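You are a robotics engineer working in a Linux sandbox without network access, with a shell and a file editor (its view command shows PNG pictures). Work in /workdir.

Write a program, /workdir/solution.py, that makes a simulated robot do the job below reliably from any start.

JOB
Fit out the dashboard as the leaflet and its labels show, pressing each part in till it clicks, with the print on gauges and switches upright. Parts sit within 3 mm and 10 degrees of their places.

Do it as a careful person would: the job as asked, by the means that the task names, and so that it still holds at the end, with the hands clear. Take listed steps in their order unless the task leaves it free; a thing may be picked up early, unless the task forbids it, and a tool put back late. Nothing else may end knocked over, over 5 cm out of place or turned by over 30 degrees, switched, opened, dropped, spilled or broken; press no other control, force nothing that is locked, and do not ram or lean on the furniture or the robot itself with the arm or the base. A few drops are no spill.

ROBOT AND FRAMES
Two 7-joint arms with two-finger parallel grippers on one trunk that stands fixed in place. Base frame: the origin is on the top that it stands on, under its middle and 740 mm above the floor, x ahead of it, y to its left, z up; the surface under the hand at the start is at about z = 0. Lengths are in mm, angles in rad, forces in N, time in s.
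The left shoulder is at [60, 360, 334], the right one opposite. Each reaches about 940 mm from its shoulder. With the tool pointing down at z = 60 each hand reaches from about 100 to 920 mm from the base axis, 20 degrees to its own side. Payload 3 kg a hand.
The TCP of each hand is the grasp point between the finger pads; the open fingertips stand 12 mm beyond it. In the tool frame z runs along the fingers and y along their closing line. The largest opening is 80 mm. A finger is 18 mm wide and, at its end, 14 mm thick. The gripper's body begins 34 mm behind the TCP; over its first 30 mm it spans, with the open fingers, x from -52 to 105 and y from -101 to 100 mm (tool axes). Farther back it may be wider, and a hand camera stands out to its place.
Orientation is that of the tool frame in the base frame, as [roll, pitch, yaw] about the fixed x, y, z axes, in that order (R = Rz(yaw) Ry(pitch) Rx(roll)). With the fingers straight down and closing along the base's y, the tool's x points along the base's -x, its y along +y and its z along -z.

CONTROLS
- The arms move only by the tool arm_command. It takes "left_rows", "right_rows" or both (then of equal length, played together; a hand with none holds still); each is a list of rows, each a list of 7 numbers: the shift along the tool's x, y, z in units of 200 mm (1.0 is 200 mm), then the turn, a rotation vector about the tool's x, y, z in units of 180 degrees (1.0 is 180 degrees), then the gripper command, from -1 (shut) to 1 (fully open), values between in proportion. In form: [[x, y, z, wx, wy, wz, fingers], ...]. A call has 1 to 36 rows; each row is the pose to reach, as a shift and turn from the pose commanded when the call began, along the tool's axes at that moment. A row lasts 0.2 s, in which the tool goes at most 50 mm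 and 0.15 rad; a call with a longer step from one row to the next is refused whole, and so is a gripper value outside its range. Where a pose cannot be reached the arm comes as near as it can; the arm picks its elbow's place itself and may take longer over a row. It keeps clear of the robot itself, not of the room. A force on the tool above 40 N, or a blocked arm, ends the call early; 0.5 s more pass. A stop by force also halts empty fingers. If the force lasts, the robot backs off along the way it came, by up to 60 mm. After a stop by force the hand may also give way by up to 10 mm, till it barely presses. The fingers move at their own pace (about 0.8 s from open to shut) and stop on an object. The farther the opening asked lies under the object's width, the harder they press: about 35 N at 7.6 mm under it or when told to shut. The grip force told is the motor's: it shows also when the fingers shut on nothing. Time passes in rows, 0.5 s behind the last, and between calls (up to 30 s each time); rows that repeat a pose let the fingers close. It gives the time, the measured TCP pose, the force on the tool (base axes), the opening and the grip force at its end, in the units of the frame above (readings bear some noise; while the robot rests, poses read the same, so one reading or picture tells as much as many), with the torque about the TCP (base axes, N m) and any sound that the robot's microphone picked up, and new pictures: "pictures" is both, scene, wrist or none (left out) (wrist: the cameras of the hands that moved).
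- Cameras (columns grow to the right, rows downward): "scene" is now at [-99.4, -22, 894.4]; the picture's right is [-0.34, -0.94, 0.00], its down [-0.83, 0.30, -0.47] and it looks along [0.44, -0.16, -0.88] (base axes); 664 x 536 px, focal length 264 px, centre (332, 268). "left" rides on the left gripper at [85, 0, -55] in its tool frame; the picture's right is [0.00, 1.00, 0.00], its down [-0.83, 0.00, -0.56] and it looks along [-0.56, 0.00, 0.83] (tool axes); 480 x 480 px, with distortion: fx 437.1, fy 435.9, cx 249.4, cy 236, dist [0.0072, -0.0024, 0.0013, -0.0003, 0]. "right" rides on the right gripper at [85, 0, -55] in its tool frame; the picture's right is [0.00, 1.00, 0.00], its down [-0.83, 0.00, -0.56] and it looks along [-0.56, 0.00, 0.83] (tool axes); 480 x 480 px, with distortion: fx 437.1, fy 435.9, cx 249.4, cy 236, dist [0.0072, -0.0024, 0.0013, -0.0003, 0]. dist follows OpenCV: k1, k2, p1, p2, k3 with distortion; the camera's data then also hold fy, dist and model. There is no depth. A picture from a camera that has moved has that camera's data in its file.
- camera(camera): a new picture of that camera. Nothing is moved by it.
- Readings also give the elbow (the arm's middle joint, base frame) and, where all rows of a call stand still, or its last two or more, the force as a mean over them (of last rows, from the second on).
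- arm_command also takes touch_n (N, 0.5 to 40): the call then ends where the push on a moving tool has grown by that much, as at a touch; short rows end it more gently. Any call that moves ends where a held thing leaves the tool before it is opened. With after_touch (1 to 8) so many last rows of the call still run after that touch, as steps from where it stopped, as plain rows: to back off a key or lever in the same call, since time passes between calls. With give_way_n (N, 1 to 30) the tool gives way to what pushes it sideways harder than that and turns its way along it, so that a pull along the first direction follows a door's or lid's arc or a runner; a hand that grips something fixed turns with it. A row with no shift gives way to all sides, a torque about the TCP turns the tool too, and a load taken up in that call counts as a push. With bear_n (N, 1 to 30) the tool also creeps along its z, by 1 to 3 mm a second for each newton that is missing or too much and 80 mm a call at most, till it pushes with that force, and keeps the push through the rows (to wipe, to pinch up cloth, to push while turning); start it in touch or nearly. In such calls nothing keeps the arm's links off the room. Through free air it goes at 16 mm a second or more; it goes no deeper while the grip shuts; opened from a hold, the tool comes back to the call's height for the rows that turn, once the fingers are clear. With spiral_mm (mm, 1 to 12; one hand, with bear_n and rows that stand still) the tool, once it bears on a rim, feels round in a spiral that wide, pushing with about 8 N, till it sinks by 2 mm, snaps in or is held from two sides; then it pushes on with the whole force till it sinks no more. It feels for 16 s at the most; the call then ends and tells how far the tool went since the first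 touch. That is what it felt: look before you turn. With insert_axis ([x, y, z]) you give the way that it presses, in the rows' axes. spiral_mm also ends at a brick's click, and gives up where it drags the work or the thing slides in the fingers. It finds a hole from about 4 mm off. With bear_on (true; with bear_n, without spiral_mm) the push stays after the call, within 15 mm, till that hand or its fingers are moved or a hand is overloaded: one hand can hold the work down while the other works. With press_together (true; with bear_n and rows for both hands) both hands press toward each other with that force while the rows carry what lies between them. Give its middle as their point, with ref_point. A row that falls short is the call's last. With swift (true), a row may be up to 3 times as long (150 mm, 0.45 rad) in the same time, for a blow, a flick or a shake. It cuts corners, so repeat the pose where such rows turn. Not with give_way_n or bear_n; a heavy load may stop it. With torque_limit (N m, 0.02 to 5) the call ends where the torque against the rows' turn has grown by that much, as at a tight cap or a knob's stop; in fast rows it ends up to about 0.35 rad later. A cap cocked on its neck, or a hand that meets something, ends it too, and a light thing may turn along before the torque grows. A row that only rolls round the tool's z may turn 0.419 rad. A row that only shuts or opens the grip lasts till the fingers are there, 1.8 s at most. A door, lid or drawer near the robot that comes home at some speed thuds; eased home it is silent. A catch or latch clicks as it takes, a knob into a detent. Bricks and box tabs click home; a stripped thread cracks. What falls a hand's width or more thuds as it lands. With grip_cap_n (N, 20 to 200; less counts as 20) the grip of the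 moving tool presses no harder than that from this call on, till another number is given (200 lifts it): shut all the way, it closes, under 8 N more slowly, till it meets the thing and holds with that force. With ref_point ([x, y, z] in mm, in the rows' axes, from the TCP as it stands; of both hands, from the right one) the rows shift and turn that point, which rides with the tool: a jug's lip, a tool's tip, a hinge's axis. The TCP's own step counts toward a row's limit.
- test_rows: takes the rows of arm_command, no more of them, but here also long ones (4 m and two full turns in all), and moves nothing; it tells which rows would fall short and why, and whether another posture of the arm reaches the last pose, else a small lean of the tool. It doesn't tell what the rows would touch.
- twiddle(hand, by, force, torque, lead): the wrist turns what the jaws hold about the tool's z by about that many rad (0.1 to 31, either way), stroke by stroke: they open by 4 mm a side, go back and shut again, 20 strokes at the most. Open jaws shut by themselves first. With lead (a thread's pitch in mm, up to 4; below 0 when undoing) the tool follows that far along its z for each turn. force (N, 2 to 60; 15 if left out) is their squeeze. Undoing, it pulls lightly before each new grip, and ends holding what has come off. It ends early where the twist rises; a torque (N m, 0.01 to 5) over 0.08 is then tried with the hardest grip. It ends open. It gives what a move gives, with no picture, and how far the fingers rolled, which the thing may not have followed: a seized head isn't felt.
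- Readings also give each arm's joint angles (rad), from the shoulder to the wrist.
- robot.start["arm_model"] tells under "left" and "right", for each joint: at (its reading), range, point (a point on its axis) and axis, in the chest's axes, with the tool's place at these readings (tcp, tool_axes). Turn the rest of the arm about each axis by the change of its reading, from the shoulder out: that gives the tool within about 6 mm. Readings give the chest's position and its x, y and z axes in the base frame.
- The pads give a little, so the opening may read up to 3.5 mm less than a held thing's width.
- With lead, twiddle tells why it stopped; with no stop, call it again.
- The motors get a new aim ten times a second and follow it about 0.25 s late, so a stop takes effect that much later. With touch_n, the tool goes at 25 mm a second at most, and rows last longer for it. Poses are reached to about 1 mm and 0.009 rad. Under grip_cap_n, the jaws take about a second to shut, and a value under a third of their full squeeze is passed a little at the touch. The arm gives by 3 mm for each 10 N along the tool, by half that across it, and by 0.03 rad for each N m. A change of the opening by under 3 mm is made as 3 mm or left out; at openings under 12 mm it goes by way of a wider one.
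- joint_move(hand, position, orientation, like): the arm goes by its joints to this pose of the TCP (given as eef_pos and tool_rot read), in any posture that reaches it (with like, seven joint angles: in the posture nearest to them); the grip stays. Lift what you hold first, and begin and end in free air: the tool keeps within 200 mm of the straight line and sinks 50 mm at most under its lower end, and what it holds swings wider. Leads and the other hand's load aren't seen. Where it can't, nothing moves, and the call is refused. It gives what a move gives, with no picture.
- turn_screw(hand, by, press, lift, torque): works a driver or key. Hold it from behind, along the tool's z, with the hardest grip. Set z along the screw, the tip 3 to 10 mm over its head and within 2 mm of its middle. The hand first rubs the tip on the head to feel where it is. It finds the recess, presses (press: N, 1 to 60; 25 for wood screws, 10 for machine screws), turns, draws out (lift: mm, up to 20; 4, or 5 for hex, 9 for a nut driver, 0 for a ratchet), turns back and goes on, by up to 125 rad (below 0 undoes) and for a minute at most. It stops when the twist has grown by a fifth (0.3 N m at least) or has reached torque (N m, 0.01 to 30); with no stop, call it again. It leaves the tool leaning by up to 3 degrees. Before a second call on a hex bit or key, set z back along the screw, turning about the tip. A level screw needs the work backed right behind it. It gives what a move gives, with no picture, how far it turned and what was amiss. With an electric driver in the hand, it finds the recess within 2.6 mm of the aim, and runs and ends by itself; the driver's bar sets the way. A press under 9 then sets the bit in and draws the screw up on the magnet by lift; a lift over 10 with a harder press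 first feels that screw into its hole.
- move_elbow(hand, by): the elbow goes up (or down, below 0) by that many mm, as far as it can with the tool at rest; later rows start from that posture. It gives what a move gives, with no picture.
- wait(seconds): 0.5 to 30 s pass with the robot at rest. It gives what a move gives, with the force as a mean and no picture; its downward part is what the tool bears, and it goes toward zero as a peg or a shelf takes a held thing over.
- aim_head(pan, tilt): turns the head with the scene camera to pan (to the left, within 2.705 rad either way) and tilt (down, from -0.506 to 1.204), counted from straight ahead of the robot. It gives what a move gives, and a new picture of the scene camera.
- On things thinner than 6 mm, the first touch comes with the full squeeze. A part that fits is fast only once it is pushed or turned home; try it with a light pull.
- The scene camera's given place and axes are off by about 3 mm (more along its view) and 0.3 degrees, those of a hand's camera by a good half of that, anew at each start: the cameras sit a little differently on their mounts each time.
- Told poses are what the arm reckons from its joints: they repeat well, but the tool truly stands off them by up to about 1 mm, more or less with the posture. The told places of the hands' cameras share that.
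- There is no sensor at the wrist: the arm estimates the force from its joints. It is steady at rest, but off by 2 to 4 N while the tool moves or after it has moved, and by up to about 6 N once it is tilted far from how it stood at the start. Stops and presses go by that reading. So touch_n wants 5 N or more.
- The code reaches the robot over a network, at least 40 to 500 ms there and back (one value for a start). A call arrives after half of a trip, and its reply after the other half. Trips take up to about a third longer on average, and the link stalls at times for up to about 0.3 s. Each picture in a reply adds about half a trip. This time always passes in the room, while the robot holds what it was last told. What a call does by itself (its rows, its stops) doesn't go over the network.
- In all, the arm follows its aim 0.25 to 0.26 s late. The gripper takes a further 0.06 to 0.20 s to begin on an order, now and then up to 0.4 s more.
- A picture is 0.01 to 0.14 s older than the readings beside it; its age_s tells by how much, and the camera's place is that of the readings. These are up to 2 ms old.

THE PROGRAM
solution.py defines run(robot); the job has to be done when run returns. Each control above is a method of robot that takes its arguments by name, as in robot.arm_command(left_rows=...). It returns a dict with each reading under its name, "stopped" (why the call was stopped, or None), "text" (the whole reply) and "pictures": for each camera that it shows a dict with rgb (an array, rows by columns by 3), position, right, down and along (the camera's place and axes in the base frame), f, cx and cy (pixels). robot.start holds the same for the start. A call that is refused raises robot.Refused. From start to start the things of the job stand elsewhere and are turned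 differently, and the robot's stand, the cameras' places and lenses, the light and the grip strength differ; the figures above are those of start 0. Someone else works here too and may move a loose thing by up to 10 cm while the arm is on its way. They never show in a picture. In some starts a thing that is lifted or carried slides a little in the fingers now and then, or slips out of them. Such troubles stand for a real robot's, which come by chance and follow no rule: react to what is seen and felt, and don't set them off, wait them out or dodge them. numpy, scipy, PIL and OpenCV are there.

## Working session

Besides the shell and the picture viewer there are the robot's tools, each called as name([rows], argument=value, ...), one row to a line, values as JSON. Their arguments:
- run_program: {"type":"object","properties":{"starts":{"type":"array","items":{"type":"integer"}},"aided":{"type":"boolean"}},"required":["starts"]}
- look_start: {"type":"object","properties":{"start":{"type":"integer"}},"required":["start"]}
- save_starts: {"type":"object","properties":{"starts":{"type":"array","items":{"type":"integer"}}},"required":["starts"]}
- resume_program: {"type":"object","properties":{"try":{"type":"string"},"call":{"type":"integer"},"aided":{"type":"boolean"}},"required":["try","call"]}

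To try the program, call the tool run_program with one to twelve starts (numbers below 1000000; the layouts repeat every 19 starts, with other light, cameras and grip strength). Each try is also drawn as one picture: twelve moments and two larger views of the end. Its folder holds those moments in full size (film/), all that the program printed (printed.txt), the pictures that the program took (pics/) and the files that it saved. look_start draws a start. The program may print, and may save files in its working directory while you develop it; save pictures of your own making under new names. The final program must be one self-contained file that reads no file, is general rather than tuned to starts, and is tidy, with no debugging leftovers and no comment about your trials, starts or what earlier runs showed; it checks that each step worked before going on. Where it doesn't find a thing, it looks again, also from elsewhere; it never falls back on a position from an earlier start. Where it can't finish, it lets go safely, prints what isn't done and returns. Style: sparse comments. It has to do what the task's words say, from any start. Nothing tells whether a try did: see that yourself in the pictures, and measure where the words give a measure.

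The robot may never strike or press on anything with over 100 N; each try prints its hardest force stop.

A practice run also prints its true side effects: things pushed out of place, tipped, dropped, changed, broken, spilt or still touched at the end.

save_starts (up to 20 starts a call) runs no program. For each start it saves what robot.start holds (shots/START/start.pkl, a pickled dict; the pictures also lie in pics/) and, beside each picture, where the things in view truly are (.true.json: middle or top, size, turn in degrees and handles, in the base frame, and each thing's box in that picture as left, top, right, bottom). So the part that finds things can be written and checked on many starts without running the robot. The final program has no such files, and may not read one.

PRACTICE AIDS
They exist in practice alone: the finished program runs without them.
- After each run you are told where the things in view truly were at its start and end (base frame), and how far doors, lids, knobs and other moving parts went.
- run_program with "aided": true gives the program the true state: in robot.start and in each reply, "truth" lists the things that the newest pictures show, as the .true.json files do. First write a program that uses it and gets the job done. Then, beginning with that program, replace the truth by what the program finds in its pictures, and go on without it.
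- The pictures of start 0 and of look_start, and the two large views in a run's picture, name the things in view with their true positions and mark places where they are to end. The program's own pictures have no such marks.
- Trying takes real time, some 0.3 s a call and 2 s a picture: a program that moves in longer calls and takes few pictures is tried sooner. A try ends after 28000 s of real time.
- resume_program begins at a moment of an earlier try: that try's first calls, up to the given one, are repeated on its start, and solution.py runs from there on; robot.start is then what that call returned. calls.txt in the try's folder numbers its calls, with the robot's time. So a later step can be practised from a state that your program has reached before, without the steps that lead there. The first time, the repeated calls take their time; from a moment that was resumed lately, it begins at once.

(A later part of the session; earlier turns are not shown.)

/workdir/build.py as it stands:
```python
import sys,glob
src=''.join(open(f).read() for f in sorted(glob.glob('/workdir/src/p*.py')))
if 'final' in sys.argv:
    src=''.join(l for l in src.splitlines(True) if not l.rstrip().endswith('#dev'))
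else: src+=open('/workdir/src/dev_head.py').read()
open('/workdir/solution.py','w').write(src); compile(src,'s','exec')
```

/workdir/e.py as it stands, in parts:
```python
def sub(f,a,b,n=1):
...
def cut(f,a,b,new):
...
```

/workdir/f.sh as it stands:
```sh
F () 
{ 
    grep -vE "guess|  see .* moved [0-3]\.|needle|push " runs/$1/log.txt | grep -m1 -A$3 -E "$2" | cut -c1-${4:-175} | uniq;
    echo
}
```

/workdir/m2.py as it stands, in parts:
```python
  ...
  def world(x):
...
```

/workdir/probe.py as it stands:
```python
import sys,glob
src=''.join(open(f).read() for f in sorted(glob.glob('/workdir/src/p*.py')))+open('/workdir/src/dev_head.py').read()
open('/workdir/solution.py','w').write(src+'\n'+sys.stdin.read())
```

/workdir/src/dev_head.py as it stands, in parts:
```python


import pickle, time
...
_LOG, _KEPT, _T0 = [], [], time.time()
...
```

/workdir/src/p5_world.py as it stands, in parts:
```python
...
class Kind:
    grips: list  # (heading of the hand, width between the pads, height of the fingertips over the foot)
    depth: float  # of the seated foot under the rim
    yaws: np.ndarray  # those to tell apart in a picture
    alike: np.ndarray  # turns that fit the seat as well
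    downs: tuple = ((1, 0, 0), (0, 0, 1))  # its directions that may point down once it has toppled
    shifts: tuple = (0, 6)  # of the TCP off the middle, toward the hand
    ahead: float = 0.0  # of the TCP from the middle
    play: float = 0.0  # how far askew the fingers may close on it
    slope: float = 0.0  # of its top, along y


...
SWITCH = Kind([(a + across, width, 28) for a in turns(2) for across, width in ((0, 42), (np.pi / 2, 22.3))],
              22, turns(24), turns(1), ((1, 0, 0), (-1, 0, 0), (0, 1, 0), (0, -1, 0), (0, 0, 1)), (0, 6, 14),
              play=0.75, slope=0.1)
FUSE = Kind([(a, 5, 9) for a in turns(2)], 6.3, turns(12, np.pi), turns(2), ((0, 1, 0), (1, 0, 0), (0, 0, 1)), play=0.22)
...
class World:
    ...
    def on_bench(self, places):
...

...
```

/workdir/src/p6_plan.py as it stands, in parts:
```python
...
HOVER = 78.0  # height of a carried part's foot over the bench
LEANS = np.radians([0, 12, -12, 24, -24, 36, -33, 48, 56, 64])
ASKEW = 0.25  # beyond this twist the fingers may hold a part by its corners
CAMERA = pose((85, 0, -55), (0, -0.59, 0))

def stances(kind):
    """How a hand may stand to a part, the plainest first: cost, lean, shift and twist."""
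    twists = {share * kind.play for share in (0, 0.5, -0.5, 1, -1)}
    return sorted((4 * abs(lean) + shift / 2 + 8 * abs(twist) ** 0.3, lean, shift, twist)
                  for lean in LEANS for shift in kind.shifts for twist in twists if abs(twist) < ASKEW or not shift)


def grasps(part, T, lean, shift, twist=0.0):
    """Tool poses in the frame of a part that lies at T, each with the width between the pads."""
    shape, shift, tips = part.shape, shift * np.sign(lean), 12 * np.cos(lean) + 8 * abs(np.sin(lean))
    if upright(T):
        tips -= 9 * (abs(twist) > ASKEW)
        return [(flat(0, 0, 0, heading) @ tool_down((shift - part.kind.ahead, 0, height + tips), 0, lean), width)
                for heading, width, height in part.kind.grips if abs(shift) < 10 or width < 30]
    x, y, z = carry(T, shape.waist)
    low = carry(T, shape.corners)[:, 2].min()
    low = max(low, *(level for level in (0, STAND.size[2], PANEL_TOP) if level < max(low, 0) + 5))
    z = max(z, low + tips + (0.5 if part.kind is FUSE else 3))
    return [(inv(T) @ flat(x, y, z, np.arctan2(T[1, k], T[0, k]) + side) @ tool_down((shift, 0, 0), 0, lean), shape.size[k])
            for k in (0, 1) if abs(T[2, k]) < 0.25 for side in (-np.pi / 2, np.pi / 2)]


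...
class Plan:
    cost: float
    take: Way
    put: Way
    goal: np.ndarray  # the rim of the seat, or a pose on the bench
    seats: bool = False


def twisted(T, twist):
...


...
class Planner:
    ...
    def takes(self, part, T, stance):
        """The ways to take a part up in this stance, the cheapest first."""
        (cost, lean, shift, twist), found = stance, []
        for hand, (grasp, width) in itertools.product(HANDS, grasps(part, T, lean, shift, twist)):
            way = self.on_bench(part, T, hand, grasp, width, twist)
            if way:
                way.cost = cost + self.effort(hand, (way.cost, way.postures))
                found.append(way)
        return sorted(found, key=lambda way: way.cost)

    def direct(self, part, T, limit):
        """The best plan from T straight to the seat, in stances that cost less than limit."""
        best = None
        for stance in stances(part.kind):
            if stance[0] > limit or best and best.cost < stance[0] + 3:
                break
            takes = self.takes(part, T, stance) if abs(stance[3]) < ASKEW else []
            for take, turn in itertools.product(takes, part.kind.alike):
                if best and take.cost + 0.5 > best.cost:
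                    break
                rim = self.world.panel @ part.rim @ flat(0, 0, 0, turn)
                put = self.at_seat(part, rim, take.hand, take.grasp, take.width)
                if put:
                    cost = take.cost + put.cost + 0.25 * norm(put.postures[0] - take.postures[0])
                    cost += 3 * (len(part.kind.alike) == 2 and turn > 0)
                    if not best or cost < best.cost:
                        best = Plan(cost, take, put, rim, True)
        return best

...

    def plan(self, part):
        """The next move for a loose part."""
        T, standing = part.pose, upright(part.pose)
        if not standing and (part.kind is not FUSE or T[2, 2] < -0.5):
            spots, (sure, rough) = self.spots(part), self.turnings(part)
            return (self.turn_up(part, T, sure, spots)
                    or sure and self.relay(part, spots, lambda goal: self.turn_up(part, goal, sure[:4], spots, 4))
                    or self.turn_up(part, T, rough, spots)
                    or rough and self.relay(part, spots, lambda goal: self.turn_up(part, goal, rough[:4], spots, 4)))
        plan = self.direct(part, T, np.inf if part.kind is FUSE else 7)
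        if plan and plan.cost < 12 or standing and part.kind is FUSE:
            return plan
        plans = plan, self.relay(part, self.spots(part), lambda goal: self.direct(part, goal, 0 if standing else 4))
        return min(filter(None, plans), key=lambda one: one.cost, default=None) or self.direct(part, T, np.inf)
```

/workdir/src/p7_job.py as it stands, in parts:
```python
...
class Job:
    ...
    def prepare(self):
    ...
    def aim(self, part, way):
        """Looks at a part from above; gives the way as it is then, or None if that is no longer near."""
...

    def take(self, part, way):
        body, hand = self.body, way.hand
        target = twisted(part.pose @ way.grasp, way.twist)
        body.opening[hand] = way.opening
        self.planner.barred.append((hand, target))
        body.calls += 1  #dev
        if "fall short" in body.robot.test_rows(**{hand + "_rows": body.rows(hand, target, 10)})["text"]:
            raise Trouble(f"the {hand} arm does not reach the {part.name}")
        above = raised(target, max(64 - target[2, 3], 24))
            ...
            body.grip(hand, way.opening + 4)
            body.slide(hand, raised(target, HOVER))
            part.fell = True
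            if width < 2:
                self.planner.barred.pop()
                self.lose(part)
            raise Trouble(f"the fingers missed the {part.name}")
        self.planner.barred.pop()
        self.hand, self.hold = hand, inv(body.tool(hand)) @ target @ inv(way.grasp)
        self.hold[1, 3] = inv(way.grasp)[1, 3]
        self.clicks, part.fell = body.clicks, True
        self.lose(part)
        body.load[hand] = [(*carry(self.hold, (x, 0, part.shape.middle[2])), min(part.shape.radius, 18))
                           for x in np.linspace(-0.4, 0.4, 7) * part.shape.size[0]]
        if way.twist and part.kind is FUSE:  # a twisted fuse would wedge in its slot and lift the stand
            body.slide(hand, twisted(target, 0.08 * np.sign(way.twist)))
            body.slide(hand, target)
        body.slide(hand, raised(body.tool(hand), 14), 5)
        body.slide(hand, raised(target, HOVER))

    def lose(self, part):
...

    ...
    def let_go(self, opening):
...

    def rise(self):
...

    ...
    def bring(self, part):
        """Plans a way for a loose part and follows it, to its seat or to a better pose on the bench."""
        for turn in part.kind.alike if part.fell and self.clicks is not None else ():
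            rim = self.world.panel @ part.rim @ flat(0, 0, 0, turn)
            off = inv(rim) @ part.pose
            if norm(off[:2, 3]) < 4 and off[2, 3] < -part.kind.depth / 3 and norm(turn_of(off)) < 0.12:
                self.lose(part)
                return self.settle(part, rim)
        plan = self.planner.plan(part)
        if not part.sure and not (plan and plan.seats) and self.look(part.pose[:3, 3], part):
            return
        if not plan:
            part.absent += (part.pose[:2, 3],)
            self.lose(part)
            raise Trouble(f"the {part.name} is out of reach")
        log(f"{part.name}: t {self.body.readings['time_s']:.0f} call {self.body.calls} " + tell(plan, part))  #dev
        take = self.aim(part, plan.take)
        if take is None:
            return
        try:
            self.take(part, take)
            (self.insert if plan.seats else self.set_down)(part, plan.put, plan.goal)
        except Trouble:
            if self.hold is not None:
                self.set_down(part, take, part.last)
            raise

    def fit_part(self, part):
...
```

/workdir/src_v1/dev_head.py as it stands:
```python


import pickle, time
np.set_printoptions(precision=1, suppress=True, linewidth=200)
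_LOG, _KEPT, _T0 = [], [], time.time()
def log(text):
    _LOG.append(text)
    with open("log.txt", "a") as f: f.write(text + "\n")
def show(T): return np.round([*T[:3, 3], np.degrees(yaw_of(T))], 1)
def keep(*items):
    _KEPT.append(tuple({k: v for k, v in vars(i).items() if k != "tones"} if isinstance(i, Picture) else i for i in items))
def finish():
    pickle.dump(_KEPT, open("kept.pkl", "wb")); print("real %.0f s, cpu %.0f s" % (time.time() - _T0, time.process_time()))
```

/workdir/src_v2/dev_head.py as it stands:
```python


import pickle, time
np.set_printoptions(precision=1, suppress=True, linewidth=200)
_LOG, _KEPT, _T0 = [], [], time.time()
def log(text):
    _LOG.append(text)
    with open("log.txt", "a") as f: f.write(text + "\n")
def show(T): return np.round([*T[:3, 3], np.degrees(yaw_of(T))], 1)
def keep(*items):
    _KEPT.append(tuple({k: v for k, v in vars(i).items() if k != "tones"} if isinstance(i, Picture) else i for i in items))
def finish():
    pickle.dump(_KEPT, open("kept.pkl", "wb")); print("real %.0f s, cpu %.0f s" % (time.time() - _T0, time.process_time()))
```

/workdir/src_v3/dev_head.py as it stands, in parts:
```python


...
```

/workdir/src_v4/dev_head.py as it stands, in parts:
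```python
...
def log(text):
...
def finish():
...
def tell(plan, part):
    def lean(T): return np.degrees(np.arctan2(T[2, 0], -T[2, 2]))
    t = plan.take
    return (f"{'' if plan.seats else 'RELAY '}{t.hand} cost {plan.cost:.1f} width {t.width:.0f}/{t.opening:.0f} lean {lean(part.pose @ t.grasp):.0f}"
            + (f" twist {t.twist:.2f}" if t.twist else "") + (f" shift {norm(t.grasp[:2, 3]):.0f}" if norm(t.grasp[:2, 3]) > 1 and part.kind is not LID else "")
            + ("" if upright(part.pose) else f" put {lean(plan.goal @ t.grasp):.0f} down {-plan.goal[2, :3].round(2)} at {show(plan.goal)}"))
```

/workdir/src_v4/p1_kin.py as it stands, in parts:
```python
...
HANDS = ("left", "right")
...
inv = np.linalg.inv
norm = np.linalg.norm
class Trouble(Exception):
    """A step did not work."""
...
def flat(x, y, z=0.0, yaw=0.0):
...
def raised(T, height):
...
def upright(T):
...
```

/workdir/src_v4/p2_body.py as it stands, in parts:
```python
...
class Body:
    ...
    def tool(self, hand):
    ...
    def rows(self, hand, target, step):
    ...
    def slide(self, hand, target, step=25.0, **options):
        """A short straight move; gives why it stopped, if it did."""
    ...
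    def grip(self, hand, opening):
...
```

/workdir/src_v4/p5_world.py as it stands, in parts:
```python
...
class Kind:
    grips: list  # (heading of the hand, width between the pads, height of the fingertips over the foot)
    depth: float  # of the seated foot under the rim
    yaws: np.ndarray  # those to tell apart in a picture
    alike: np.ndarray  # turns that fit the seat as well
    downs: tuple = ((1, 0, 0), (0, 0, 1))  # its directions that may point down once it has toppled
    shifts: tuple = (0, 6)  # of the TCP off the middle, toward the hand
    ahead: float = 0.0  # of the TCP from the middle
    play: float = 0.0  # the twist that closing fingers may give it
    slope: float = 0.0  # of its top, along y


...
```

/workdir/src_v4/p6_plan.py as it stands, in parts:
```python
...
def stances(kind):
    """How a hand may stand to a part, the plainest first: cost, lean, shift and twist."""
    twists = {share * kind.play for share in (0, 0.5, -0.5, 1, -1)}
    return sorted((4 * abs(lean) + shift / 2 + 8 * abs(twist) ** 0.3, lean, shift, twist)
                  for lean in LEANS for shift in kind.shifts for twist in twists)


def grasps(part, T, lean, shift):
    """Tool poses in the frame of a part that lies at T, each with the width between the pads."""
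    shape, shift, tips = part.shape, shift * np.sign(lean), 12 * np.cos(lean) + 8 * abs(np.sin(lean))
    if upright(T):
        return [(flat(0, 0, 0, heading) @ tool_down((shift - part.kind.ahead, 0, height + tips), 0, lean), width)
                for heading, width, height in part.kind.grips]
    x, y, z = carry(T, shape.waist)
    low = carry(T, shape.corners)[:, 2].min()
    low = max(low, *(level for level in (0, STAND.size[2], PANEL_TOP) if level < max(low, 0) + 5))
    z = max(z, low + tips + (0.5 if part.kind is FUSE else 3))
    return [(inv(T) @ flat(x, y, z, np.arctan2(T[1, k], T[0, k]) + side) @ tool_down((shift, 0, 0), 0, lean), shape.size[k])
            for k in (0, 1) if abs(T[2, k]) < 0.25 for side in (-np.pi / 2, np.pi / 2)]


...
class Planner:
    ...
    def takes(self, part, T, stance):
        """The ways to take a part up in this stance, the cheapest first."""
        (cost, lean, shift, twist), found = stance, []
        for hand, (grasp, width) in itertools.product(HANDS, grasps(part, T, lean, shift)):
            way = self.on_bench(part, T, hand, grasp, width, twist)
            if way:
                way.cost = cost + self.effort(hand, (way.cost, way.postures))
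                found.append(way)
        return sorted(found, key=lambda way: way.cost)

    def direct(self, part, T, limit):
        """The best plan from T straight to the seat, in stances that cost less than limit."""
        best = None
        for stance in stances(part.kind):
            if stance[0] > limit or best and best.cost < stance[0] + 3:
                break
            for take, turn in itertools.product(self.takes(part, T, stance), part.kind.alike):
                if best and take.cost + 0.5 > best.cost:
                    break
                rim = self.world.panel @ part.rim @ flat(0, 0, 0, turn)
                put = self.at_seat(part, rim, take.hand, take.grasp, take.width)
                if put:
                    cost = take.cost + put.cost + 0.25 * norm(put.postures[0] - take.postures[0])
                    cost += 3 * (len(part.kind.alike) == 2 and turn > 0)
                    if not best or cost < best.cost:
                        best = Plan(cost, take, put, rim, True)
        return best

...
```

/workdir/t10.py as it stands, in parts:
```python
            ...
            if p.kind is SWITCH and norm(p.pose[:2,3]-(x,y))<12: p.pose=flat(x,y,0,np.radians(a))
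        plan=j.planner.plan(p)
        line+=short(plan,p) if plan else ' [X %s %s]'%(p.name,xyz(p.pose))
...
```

```bash
cd /workdir; python - <<'E'
from e import *
sub('p5_world.py','''(0, 6, 14),
              play=0.75, slope=0.1)''','''(0, 6, 14),
              slope=0.1)''')
sub('p6_plan.py','for twist in twists if abs(twist) < ASKEW or not shift)','for twist in twists)')
sub('p6_plan.py','ASKEW = 0.25  # beyond this twist the fingers may hold a part by its corners\n','')
sub('p6_plan.py','''            takes = self.takes(part, T, stance) if abs(stance[3]) < ASKEW else []
            for take, turn in itertools.product(takes, part.kind.alike):
''','''            for take, turn in itertools.product(self.takes(part, T, stance), part.kind.alike):
''')
sub('p6_plan.py','def grasps(part, T, lean, shift, twist=0.0):','def grasps(part, T, lean, shift):')
sub('p6_plan.py','        tips -= 9 * (abs(twist) > ASKEW)\n','')
sub('p6_plan.py','grasps(part, T, lean, shift, twist))','grasps(part, T, lean, shift))')
sub('p6_plan.py','''    put: Way
    goal: np.ndarray  # the rim of the seat, or a pose on the bench
''','''    put: Way = None  # None where the part is only turned in its place
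    goal: np.ndarray = None  # the rim of the seat, or a pose on the bench
''')
sub('p6_plan.py','''    def plan(self, part):
''','''    def nudge(self, part):
        """A plan that turns a switch toward a hand in a tight place, by closing the fingers on it askew."""
        T, found = part.pose, []
        for lean, twist, hand in itertools.product(LEANS, (0.4, -0.4, 0.75, -0.75), HANDS) if part.kind is SWITCH else ():
            for grasp, width in grasps(part, T, lean, 0):
                way = width < 30 and self.on_bench(part, T, hand, raised(grasp, -9 * upright(T)), width + 30 * abs(twist), twist)
                found += [Plan(way.cost + 4 * abs(lean), way)] if way else []
        return min(found, key=lambda plan: plan.cost, default=None)

    def plan(self, part):
''')
sub('p7_job.py','        plan = self.planner.plan(part)\n','        plan = self.planner.plan(part) or self.planner.nudge(part)\n')
cut('p7_job.py','    def take(self, part, way):','        self.hand, self.hold = hand, inv','''    def close_on(self, part, way):
        """Goes down round a part and shuts the fingers; gives the tool's aim."""
        body, hand = self.body, way.hand
        target = twisted(part.pose @ way.grasp, way.twist)
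        body.opening[hand], self.hand = way.opening, hand
        self.planner.barred.append((hand, target))
        body.calls += 1  #dev
        if "fall short" in body.robot.test_rows(**{hand + "_rows": body.rows(hand, target, 10)})["text"]:
            raise Trouble(f"the {hand} arm does not reach the {part.name}")
        above = raised(target, max(64 - target[2, 3], 24))
        below = raised(target, -1.5 * (part.kind is FUSE and not upright(part.pose)))
        body.slide(hand, above, 10) or body.slide(hand, below, 4.5, touch_n=8)
        if norm((body.tool(hand) - target)[:3, 3]) < 5:
            body.grip(hand, 0)
        part.fell = True
        return target

    def nudge(self, part, way):
        target = self.close_on(part, way)
        log(f"  nudge {self.body.width(way.hand)} off {(self.body.tool(way.hand) - target)[:3, 3].round(1)}")  #dev
        if self.body.opening[way.hand] == 0:
            self.body.slide(way.hand, flat(*-15 * np.sign(target[:2, 2].round(1)).any() * target[:2, 2]) @ target, 5, touch_n=8)
        self.let_go(self.body.width(way.hand) + 10)
        self.rise()
        self.lose(part)

    def take(self, part, way):
        body, hand, standing = self.body, way.hand, upright(part.pose)
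        target = self.close_on(part, way)
        if body.opening[hand] == 0 and standing and body.width(hand) > way.width + 1 and not way.twist:
            log(f"  regrip {body.width(hand)}")  #dev
            body.grip(hand, way.opening)
            body.slide(hand, raised(target, 1.2))  # off the flange
            body.grip(hand, 0)
        width = body.width(hand)
        log(f"  grip {width} of {way.width:.1f} off {(inv(body.tool(hand)) @ target)[:3, 3].round(1)} {(body.readings['stopped'] or '')[:60]}")  #dev
        if body.opening[hand] or abs(width - way.width) > max(3.2, way.width * (0.12 if standing else 0.3)):
            body.grip(hand, way.opening + 4)
            body.slide(hand, raised(target, HOVER))
            if width < 2:
                self.planner.barred.pop()
                self.lose(part)
            raise Trouble(f"the fingers missed the {part.name}")
        self.planner.barred.pop()
''')
sub('p7_job.py','flat(*-15 * np.sign(target[:2, 2].round(1)).any() * target[:2, 2]) @ target','flat(*-20 * target[:2, 2]) @ target')
sub('p7_job.py','        self.hand, self.hold = hand, inv(body.tool(hand))','        self.hold = inv(body.tool(hand))')
sub('p7_job.py','        self.clicks, part.fell = body.clicks, True\n','        self.clicks = body.clicks\n')
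sub('p7_job.py','        if way.twist and part.kind is FUSE:  #','        if way.twist:  #')
sub('p7_job.py','''        if take is None:
            return
''','''        if take is None:
            return
        if plan.put is None:
            return self.nudge(part, take)
''')
sub('dev_head.py','''+ ("" if upright(part.pose) else''','''+ (" NUDGE" if plan.put is None else "" if upright(part.pose) else''')
sub('p5_world.py','play: float = 0.0  # how far askew the fingers may close on it','play: float = 0.0  # the twist that closing fingers may give it')
E
sed -i 's/plan=j.planner.plan(p)/plan=j.planner.plan(p) or j.planner.nudge(p)/' t10.py; python t10.py 9 13 | cut -c1-200; grep -n "def close_on" -A50 src/p7_job.py | sed -n 40,62p
```

```text
9  r-24:6 l0:3 r0:4 l0:2 l0:2 l0:2 l0:2 r0:2 Rr56t0.8:7 r24:5 r12:4 r12:3 r0:3 r0:2 r0:2 r0:2 r0:1 r0:3 r0:2
13  r0:4 r0:3 r0:3 l0:1 l0:2 l0:2 l-33s6:10 r0:2 r24:4 r24:5 r24:4 r12:3 r0:2 r0:2 r0:2 r0:2 r0:1 r0:3 r0:2
138-            if width < 2:
139-                self.planner.barred.pop()
140-                self.lose(part)
141-            raise Trouble(f"the fingers missed the {part.name}")
142-        self.planner.barred.pop()
143-        self.hold = inv(body.tool(hand)) @ target @ inv(way.grasp)
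144-        self.hold[1, 3] = inv(way.grasp)[1, 3]
145-        self.clicks = body.clicks
146-        self.lose(part)
147-        body.load[hand] = [(*carry(self.hold, (x, 0, part.shape.middle[2])), min(part.shape.radius, 18))
148-                           for x in np.linspace(-0.4, 0.4, 7) * part.shape.size[0]]
149-        if way.twist:  # a twisted fuse would wedge in its slot and lift the stand
```

```bash
cd /workdir; cat > only.py <<'E'
def run(robot):
    job = Job(robot)
    try:
        job.prepare()
        for part in job.world.parts:
            if any(w in part.name for w in ONLY): job.fit_part(part)
    finally:
        finish()
    print("Not done:", ", ".join(p.name for p in job.world.parts if p.seat is None and any(w in p.name for w in ONLY)) or "nothing")
E
(cat only.py; echo 'ONLY=("ANCHOR","HORN","PUMP")') | python probe.py
```

```text
(no output)
```

run_program(starts=[85,123,142,66,47], aided=true)

```text
start 85: the program ran to its end; ended at 161 s after 86 calls; force stops 0; side effects: none; picture: runs/037_start85/film.png
truly, at the start (base frame, mm): fuel gauge middle [115.0, 10.0, 20.0], turned -37.0 degrees; volt gauge middle [349.0, -86.0, 20.0], turned -45.0 degrees; trim gauge middle [304.0, 61.0, 20.0], turned -21.0 degrees; rocker switch middle [279.0, -133.0, 18.0], turned -81.0 degrees; rocker switch middle [196.0, -204.0, 18.0], turned -79.0 degrees; rocker switch middle [218.0, -88.0, 18.0], turned -45.0 degrees; rocker switch middle [165.0, -127.0, 18.0], turned -45.0 degrees; rocker switch middle [255.0, -10.0, 18.0], turned -32.0 degrees; rocker switch middle [102.0, -247.0, 18.0], turned -68.0 degrees; fuse cover middle [684.0, -578.0, 13.0], turned -74.0 degrees; power outlet middle [617.0, -428.0, 22.0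], turned -62.0 degrees; outlet cap middle [763.0, -465.0, 9.0], turned -22.0 degrees; stop button middle [761.0, -374.0, 22.0], turned -44.0 degrees; panel leaflet middle [619.0, -68.0, 133.0], turned -28.0 degrees; fuse stand middle [532.0, -632.0, 8.0], turned -24.0 degrees
truly, at the end (base frame, mm): fuel gauge middle [115.0, 10.0, 20.0], turned -37.0 degrees; volt gauge middle [349.0, -86.0, 20.0], turned -45.0 degrees; trim gauge middle [304.0, 61.0, 20.0], turned -21.0 degrees; rocker switch middle [279.0, -133.0, 18.0], turned -81.0 degrees; rocker switch middle [386.0, -249.0, 42.0], turned -45.0 degrees; rocker switch middle [218.0, -88.0, 18.0], turned -45.0 degrees; blade fuse middle [450.0, -596.0, 19.0], turned -24.0 degrees; rocker switch middle [441.0, -304.0, 42.0], turned -45.0 degrees; rocker switch middle [255.0, -10.0, 18.0], turned -32.0 degrees; rocker switch middle [496.0, -359.0, 42.0], turned -46.0 degrees; fuse cover middle [684.0, -578.0, 13.0], turned -74.0 degrees; power outlet middle [617.0, -428.0, 22.0], turned -62.0 degrees; fuse stand middle [532.0, -632.0, 8.0], turned -24.0 degrees; panel leaflet middle [619.0, -68.0, 133.0], turned -28.0 degrees
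real 144 s, cpu 28 s
Not done: nothing

start 123: the program ran to its end; ended at 337 s after 142 calls; force stops 0; side effects: none; picture: runs/037_start123/film.png
truly, at the start (base frame, mm): fuel gauge middle [115.0, 10.0, 20.0], turned -37.0 degrees; volt gauge middle [349.0, -86.0, 20.0], turned -45.0 degrees; trim gauge middle [304.0, 61.0, 20.0], turned -21.0 degrees; rocker switch middle [279.0, -133.0, 18.0], turned -81.0 degrees; rocker switch middle [196.0, -204.0, 18.0], turned -79.0 degrees; rocker switch middle [218.0, -88.0, 18.0], turned -45.0 degrees; rocker switch middle [165.0, -127.0, 18.0], turned -45.0 degrees; rocker switch middle [255.0, -10.0, 18.0], turned -32.0 degrees; rocker switch middle [102.0, -247.0, 18.0], turned -68.0 degrees; fuse cover middle [684.0, -578.0, 13.0], turned -74.0 degrees; power outlet middle [617.0, -428.0, 22.0], turned -62.0 degrees; outlet cap middle [763.0, -465.0, 9.0], turned -22.0 degrees; stop button middle [761.0, -374.0, 22.0], turned -44.0 degrees; panel leaflet middle [619.0, -68.0, 133.0], turned -28.0 degrees; fuse stand middle [532.0, -632.0, 8.0], turned -24.0 degrees
truly, at the end (base frame, mm): fuel gauge middle [115.0, 10.0, 20.0], turned -37.0 degrees; volt gauge middle [349.0, -86.0, 20.0], turned -45.0 degrees; trim gauge middle [304.0, 61.0, 20.0], turned -21.0 degrees; rocker switch middle [279.0, -133.0, 18.0], turned -81.0 degrees; rocker switch middle [386.0, -249.0, 42.0], turned -45.0 degrees; rocker switch middle [218.0, -88.0, 18.0], turned -45.0 degrees; rocker switch middle [441.0, -304.0, 42.0], turned -45.0 degrees; rocker switch middle [255.0, -10.0, 18.0], turned -32.0 degrees; rocker switch middle [496.0, -359.0, 42.0], turned -44.0 degrees; fuse cover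 middle [684.0, -578.0, 13.0], turned -74.0 degrees; power outlet middle [617.0, -428.0, 22.0], turned -62.0 degrees; fuse stand middle [532.0, -632.0, 8.0], turned -24.0 degrees; panel leaflet middle [619.0, -68.0, 133.0], turned -28.0 degrees
real 294 s, cpu 76 s
Not done: nothing

start 142: the program ran to its end; ended at 297 s after 133 calls; force stops 1, the hardest at 40 N; side effects: none; picture: runs/037_start142/film.png
truly, at the start (base frame, mm): fuel gauge middle [115.0, 10.0, 20.0], turned -37.0 degrees; volt gauge middle [349.0, -86.0, 20.0], turned -45.0 degrees; trim gauge middle [304.0, 61.0, 20.0], turned -21.0 degrees; rocker switch middle [279.0, -133.0, 18.0], turned -81.0 degrees; rocker switch middle [196.0, -204.0, 18.0], turned -79.0 degrees; rocker switch middle [218.0, -88.0, 18.0], turned -45.0 degrees; rocker switch middle [165.0, -127.0, 18.0], turned -45.0 degrees; rocker switch middle [255.0, -10.0, 18.0], turned -32.0 degrees; rocker switch middle [102.0, -247.0, 18.0], turned -68.0 degrees; fuse cover middle [684.0, -578.0, 13.0], turned -74.0 degrees; power outlet middle [617.0, -428.0, 22.0], turned -62.0 degrees; outlet cap middle [763.0, -465.0, 9.0], turned -22.0 degrees; stop button middle [761.0, -374.0, 22.0], turned -44.0 degrees; panel leaflet middle [619.0, -68.0, 133.0], turned -28.0 degrees; fuse stand middle [532.0, -632.0, 8.0], turned -24.0 degrees
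truly, at the end (base frame, mm): fuel gauge middle [115.0, 10.0, 20.0], turned -37.0 degrees; volt gauge middle [349.0, -86.0, 20.0], turned -45.0 degrees; trim gauge middle [304.0, 61.0, 20.0], turned -21.0 degrees; rocker switch middle [279.0, -133.0, 18.0], turned -81.0 degrees; rocker switch middle [386.0, -249.0, 42.0], turned -45.0 degrees; rocker switch middle [218.0, -88.0, 18.0], turned -45.0 degrees; rocker switch middle [441.0, -304.0, 42.0], turned -45.0 degrees; rocker switch middle [255.0, -10.0, 18.0], turned -32.0 degrees; rocker switch middle [496.0, -359.0, 42.0], turned -45.0 degrees; fuse stand middle [532.0, -632.0, 8.0], turned -24.0 degrees; panel leaflet middle [619.0, -68.0, 133.0], turned -28.0 degrees
real 263 s, cpu 50 s
Not done: nothing

start 66: the program ran to its end; ended at 343 s after 210 calls; force stops 0; side effects: none; picture: runs/037_start66/film.png
truly, at the start (base frame, mm): fuel gauge middle [115.0, 10.0, 20.0], turned -37.0 degrees; volt gauge middle [349.0, -86.0, 20.0], turned -45.0 degrees; trim gauge middle [304.0, 61.0, 20.0], turned -21.0 degrees; rocker switch middle [279.0, -133.0, 18.0], turned -81.0 degrees; rocker switch middle [196.0, -204.0, 18.0], turned -79.0 degrees; rocker switch middle [218.0, -88.0, 18.0], turned -45.0 degrees; rocker switch middle [165.0, -127.0, 18.0], turned -45.0 degrees; rocker switch middle [255.0, -10.0, 18.0], turned -32.0 degrees; rocker switch middle [102.0, -247.0, 18.0], turned -68.0 degrees; fuse cover middle [684.0, -578.0, 13.0], turned -74.0 degrees; power outlet middle [617.0, -428.0, 22.0], turned -62.0 degrees; outlet cap middle [763.0, -465.0, 9.0], turned -22.0 degrees; stop button middle [761.0, -374.0, 22.0], turned -44.0 degrees; panel leaflet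 middle [619.0, -68.0, 133.0], turned -28.0 degrees; fuse stand middle [532.0, -632.0, 8.0], turned -24.0 degrees
truly, at the end (base frame, mm): fuel gauge middle [115.0, 10.0, 20.0], turned -37.0 degrees; volt gauge middle [349.0, -86.0, 20.0], turned -45.0 degrees; trim gauge middle [304.0, 61.0, 20.0], turned -21.0 degrees; rocker switch middle [279.0, -133.0, 18.0], turned -81.0 degrees; rocker switch middle [386.0, -249.0, 42.0], turned -45.0 degrees; rocker switch middle [218.0, -88.0, 18.0], turned -45.0 degrees; rocker switch middle [441.0, -304.0, 42.0], turned -45.0 degrees; rocker switch middle [255.0, -10.0, 18.0], turned -32.0 degrees; rocker switch middle [496.0, -359.0, 42.0], turned -45.0 degrees; power outlet middle [617.0, -428.0, 22.0], turned -62.0 degrees; fuse stand middle [532.0, -632.0, 8.0], turned -24.0 degrees; panel leaflet middle [619.0, -68.0, 133.0], turned -28.0 degrees
real 306 s, cpu 74 s
Not done: nothing

start 47: the program ran to its end; ended at 172 s after 85 calls; force stops 0; side effects: none; picture: runs/037_start47/film.png
truly, at the start (base frame, mm): fuel gauge middle [115.0, 10.0, 20.0], turned -37.0 degrees; volt gauge middle [349.0, -86.0, 20.0], turned -45.0 degrees; trim gauge middle [304.0, 61.0, 20.0], turned -21.0 degrees; rocker switch middle [279.0, -133.0, 18.0], turned -81.0 degrees; rocker switch middle [196.0, -204.0, 18.0], turned -79.0 degrees; rocker switch middle [218.0, -88.0, 18.0], turned -45.0 degrees; rocker switch middle [165.0, -127.0, 18.0], turned -45.0 degrees; rocker switch middle [255.0, -10.0, 18.0], turned -32.0 degrees; rocker switch middle [102.0, -247.0, 18.0], turned -68.0 degrees; fuse cover middle [684.0, -578.0, 13.0], turned -74.0 degrees; power outlet middle [617.0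, -428.0, 22.0], turned -62.0 degrees; outlet cap middle [763.0, -465.0, 9.0], turned -22.0 degrees; stop button middle [761.0, -374.0, 22.0], turned -44.0 degrees; panel leaflet middle [619.0, -68.0, 133.0], turned -28.0 degrees; fuse stand middle [532.0, -632.0, 8.0], turned -24.0 degrees
truly, at the end (base frame, mm): fuel gauge middle [115.0, 10.0, 20.0], turned -37.0 degrees; volt gauge middle [349.0, -86.0, 20.0], turned -45.0 degrees; trim gauge middle [304.0, 61.0, 20.0], turned -21.0 degrees; rocker switch middle [279.0, -133.0, 18.0], turned -81.0 degrees; rocker switch middle [386.0, -249.0, 42.0], turned -45.0 degrees; rocker switch middle [218.0, -88.0, 18.0], turned -45.0 degrees; blade fuse middle [450.0, -596.0, 19.0], turned -24.0 degrees; rocker switch middle [441.0, -304.0, 42.0], turned -45.0 degrees; rocker switch middle [255.0, -10.0, 18.0], turned -32.0 degrees; rocker switch middle [496.0, -359.0, 42.0], turned -45.0 degrees; fuse cover middle [684.0, -578.0, 13.0], turned -74.0 degrees; fuse stand middle [532.0, -632.0, 8.0], turned -24.0 degrees; panel leaflet middle [619.0, -68.0, 133.0], turned -28.0 degrees
real 151 s, cpu 27 s
Not done: nothing
```

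```bash
cd /workdir; . f.sh; for s in 85 142 66 123; do F 037_start$s "^PUMP" 24 150 | grep -vE "hole|spiral|press|drift|unlike" | head -17; done
```

```text
PUMP switch: t 90 call 50 RELAY right cost 7.1 width 45/66 lean 56 twist 0.75 NUDGE
  nudge 24.0 off [-0.5  0.3  0.9]
  see PUMP switch merit 1.37 at [ 106.4 -237.1    0.1  -22.6] 
PUMP switch: t 118 call 66 right cost 6.9 width 22/38 lean 56
  grip 21.3 of 22.3 off [ 0.4 -1.   0.1] 
  hand 0.79 [-0.6  0.5  0.7] [-0.1 -0.7 -0. ] slid 0.81 [0.1 0.5 0.8] [-0.1 -3.2  0. ] width 21.3

PUMP switch: t 94 call 48 RELAY right cost 7.4 width 45/66 lean 56 twist 0.75 NUDGE
  nudge 24.0 off [-0.1  0.6 -0.3]
  see PUMP switch merit 1.39 at [ 105.4 -241.4    0.2  -25.6] 
PUMP switch: t 126 call 66 right cost 7.1 width 22/38 lean 56
  grip 21.4 of 22.3 off [-0.7  0.4  0. ] 
  hand 0.64 [-0.4 -0.2  0. ] [ 0.  -0.6 -0. ] slid 0.93 [ 0.2 -0.1  0.9] [ 0.1 -4.7  0. ] width 21.4 SLID
  hand 0.79 [ 1.3 -0.6  0.4] [-0.   0.3  0.1] slid 0.76 [ 1.8 -0.5  0.2] [-0.1 -0.2  0.2] width 21.4
  hand 0.64 [1.  0.2 1.2] [0. 0. 0.] slid 0.72 [ 1.  -1.   1.4] [-0.1 -0.2  0.4] width 21.4 SLID
    ! arm_command stopped in row 3 (right hand): the force on the tool passed its limit at 40 N (the readings are from after the stop); the commanded 
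TROUBLE the PUMP switch did not click (call 112)
  see PUMP switch merit 1.26 at [ 501.1 -354.4   39.1  -42.2] 
PUMP switch: t 241 call 114 right cost 1.7 width 42/58 lean 0
  see PUMP switch merit 1.02 at [ 491.9 -362.3   37.   -47. ] moved 12.1
PUMP switch: t 256 call 116 right cost 1.7 width 22/38 lean 27
  grip 21.2 of 22.3 off [ 0.  -0.   0.7] 
  hand 0.75 [-0.9 -0.2  0.2] [ 0.1  0.9 -0.1] slid 0.78 [-1.  -0.2  0.3] [ 0.1  1.4 -0.1] width 21.2

PUMP switch: t 97 call 55 RELAY right cost 25.7 width 22/29 lean 64 shift 14
    refused right [0.68, -0.04, -0.25, 2.33, -0.03, 1.23, -0.7] [0.68, 0.04, 0.02, 2.88, 0.31, 1.32, 0.07]
    refused right [0.73, 0.01, -0.13, 2.67, 0.17, 1.28, -0.24] [0.68, 0.04, 0.02, 2.88, 0.31, 1.32, 0.07]
    refused right [0.76, 0.03, -0.09, 2.8, 0.25, 1.3, -0.05] [0.68, 0.04, 0.02, 2.88, 0.31, 1.32, 0.07]
    refused right [0.77, 0.04, -0.07, 2.84, 0.28, 1.32, 0.02] [0.68, 0.04, 0.02, 2.88, 0.31, 1.32, 0.07]
    refused right [0.77, 0.04, -0.07, 2.87, 0.3, 1.32, 0.05] [0.68, 0.04, 0.02, 2.88, 0.31, 1.32, 0.07]
TROUBLE the right arm does not get there (call 75)
PUMP switch: t 128 call 75 RELAY right cost 25.8 width 22/29 lean 56 shift 14
    refused right [-0.85, 0.75, 1.26, 2.59, -0.38, 1.65, 0.7] [-1.14, 0.74, 1.49, 2.95, -0.44, 1.28, 0.76]
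    refused right [-1.02, 0.74, 1.4, 2.8, -0.41, 1.43, 0.73] [-1.14, 0.74, 1.49, 2.95, -0.44, 1.28, 0.76]
    refused right [-1.09, 0.74, 1.46, 2.9, -0.43, 1.34, 0.74] [-1.14, 0.74, 1.49, 2.95, -0.44, 1.28, 0.76]
    refused right [-1.12, 0.74, 1.47, 2.93, -0.44, 1.31, 0.75] [-1.14, 0.74, 1.49, 2.95, -0.44, 1.28, 0.76]
    refused right [-1.13, 0.74, 1.48, 2.94, -0.44, 1.3, 0.76] [-1.14, 0.74, 1.49, 2.95, -0.44, 1.28, 0.76]
TROUBLE the right arm does not get there (call 95)
PUMP switch: t 153 call 95 RELAY right cost 27.8 width 22/29 lean 48 shift 14
    refused right [-0.97, 0.2, 1.61, 2.78, -0.11, 1.51, 0.47] [-0.31, -0.64, 1.66, 2.96, 1.14, 1.46, -0.29]
    refused right [-0.96, 0.25, 1.39, 2.67, 0.05, 1.17, 0.13] [-0.43, -1.01, 1.54, 2.95, 0.99, 1.75, -0.5]
PUMP switch: t 91 call 49 RELAY right cost 7.0 width 45/66 lean 56 twist 0.75 NUDGE
  nudge 23.9 off [-0.6 -0.3 -0. ]
  see PUMP switch merit 1.39 at [ 103.  -241.3    0.2  -25.5] 
PUMP switch: t 121 call 67 right cost 7.1 width 22/38 lean 56
  grip 21.3 of 22.3 off [-0.2 -0.2  0.2] 
  hand 0.69 [-0.6  0.9  0.7] [ 0.1 -0.2 -0.1] slid 0.76 [-1.6  1.   1.6] [ 0.2 -0.1 -0.3] width 21.0
  hand 0.82 [0.3 0.5 0.8] [-0.1  0.1 -0. ] slid 0.77 [-0.1  1.6  1. ] [ 0.1  0.8 -0.4] width 21.0
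  hand 0.72 [0.3 0.6 1.4] [-0.1 -0.1 -0. ] slid 0.71 [-0.1  1.8  1.7] [-0.1 -0.2 -0.5] width 21.0
TROUBLE the PUMP switch did not click (call 115)
  see PUMP switch merit 1.25 at [ 500.6 -353.6   39.6  -42.9] 
PUMP switch: t 247 call 117 right cost 3.3 width 22/38 lean -0
  LOST PUMP switch at [ 500.6 -353.6   39.6  -42.9]
  see PUMP switch merit 1.41 at [ 503.6 -351.8   40.6  -44.9] 
PUMP switch: t 283 call 123 right cost 2.7 width 42/58 lean 0
  see PUMP switch merit 1.01 at [ 491.  -361.3   35.2  -47.9] moved 15.8
```

```bash
cd /workdir/src && wc -l *.py && cat build.py && cat p1.py p2.py
```

```text
   19 dev_head.py
  190 p1_kin.py
  263 p2_body.py
  196 p3_shapes.py
  211 p4_picture.py
  313 p5_world.py
  215 p6_plan.py
  378 p7_job.py
 1785 totalcat: build.py: No such file or directory
```

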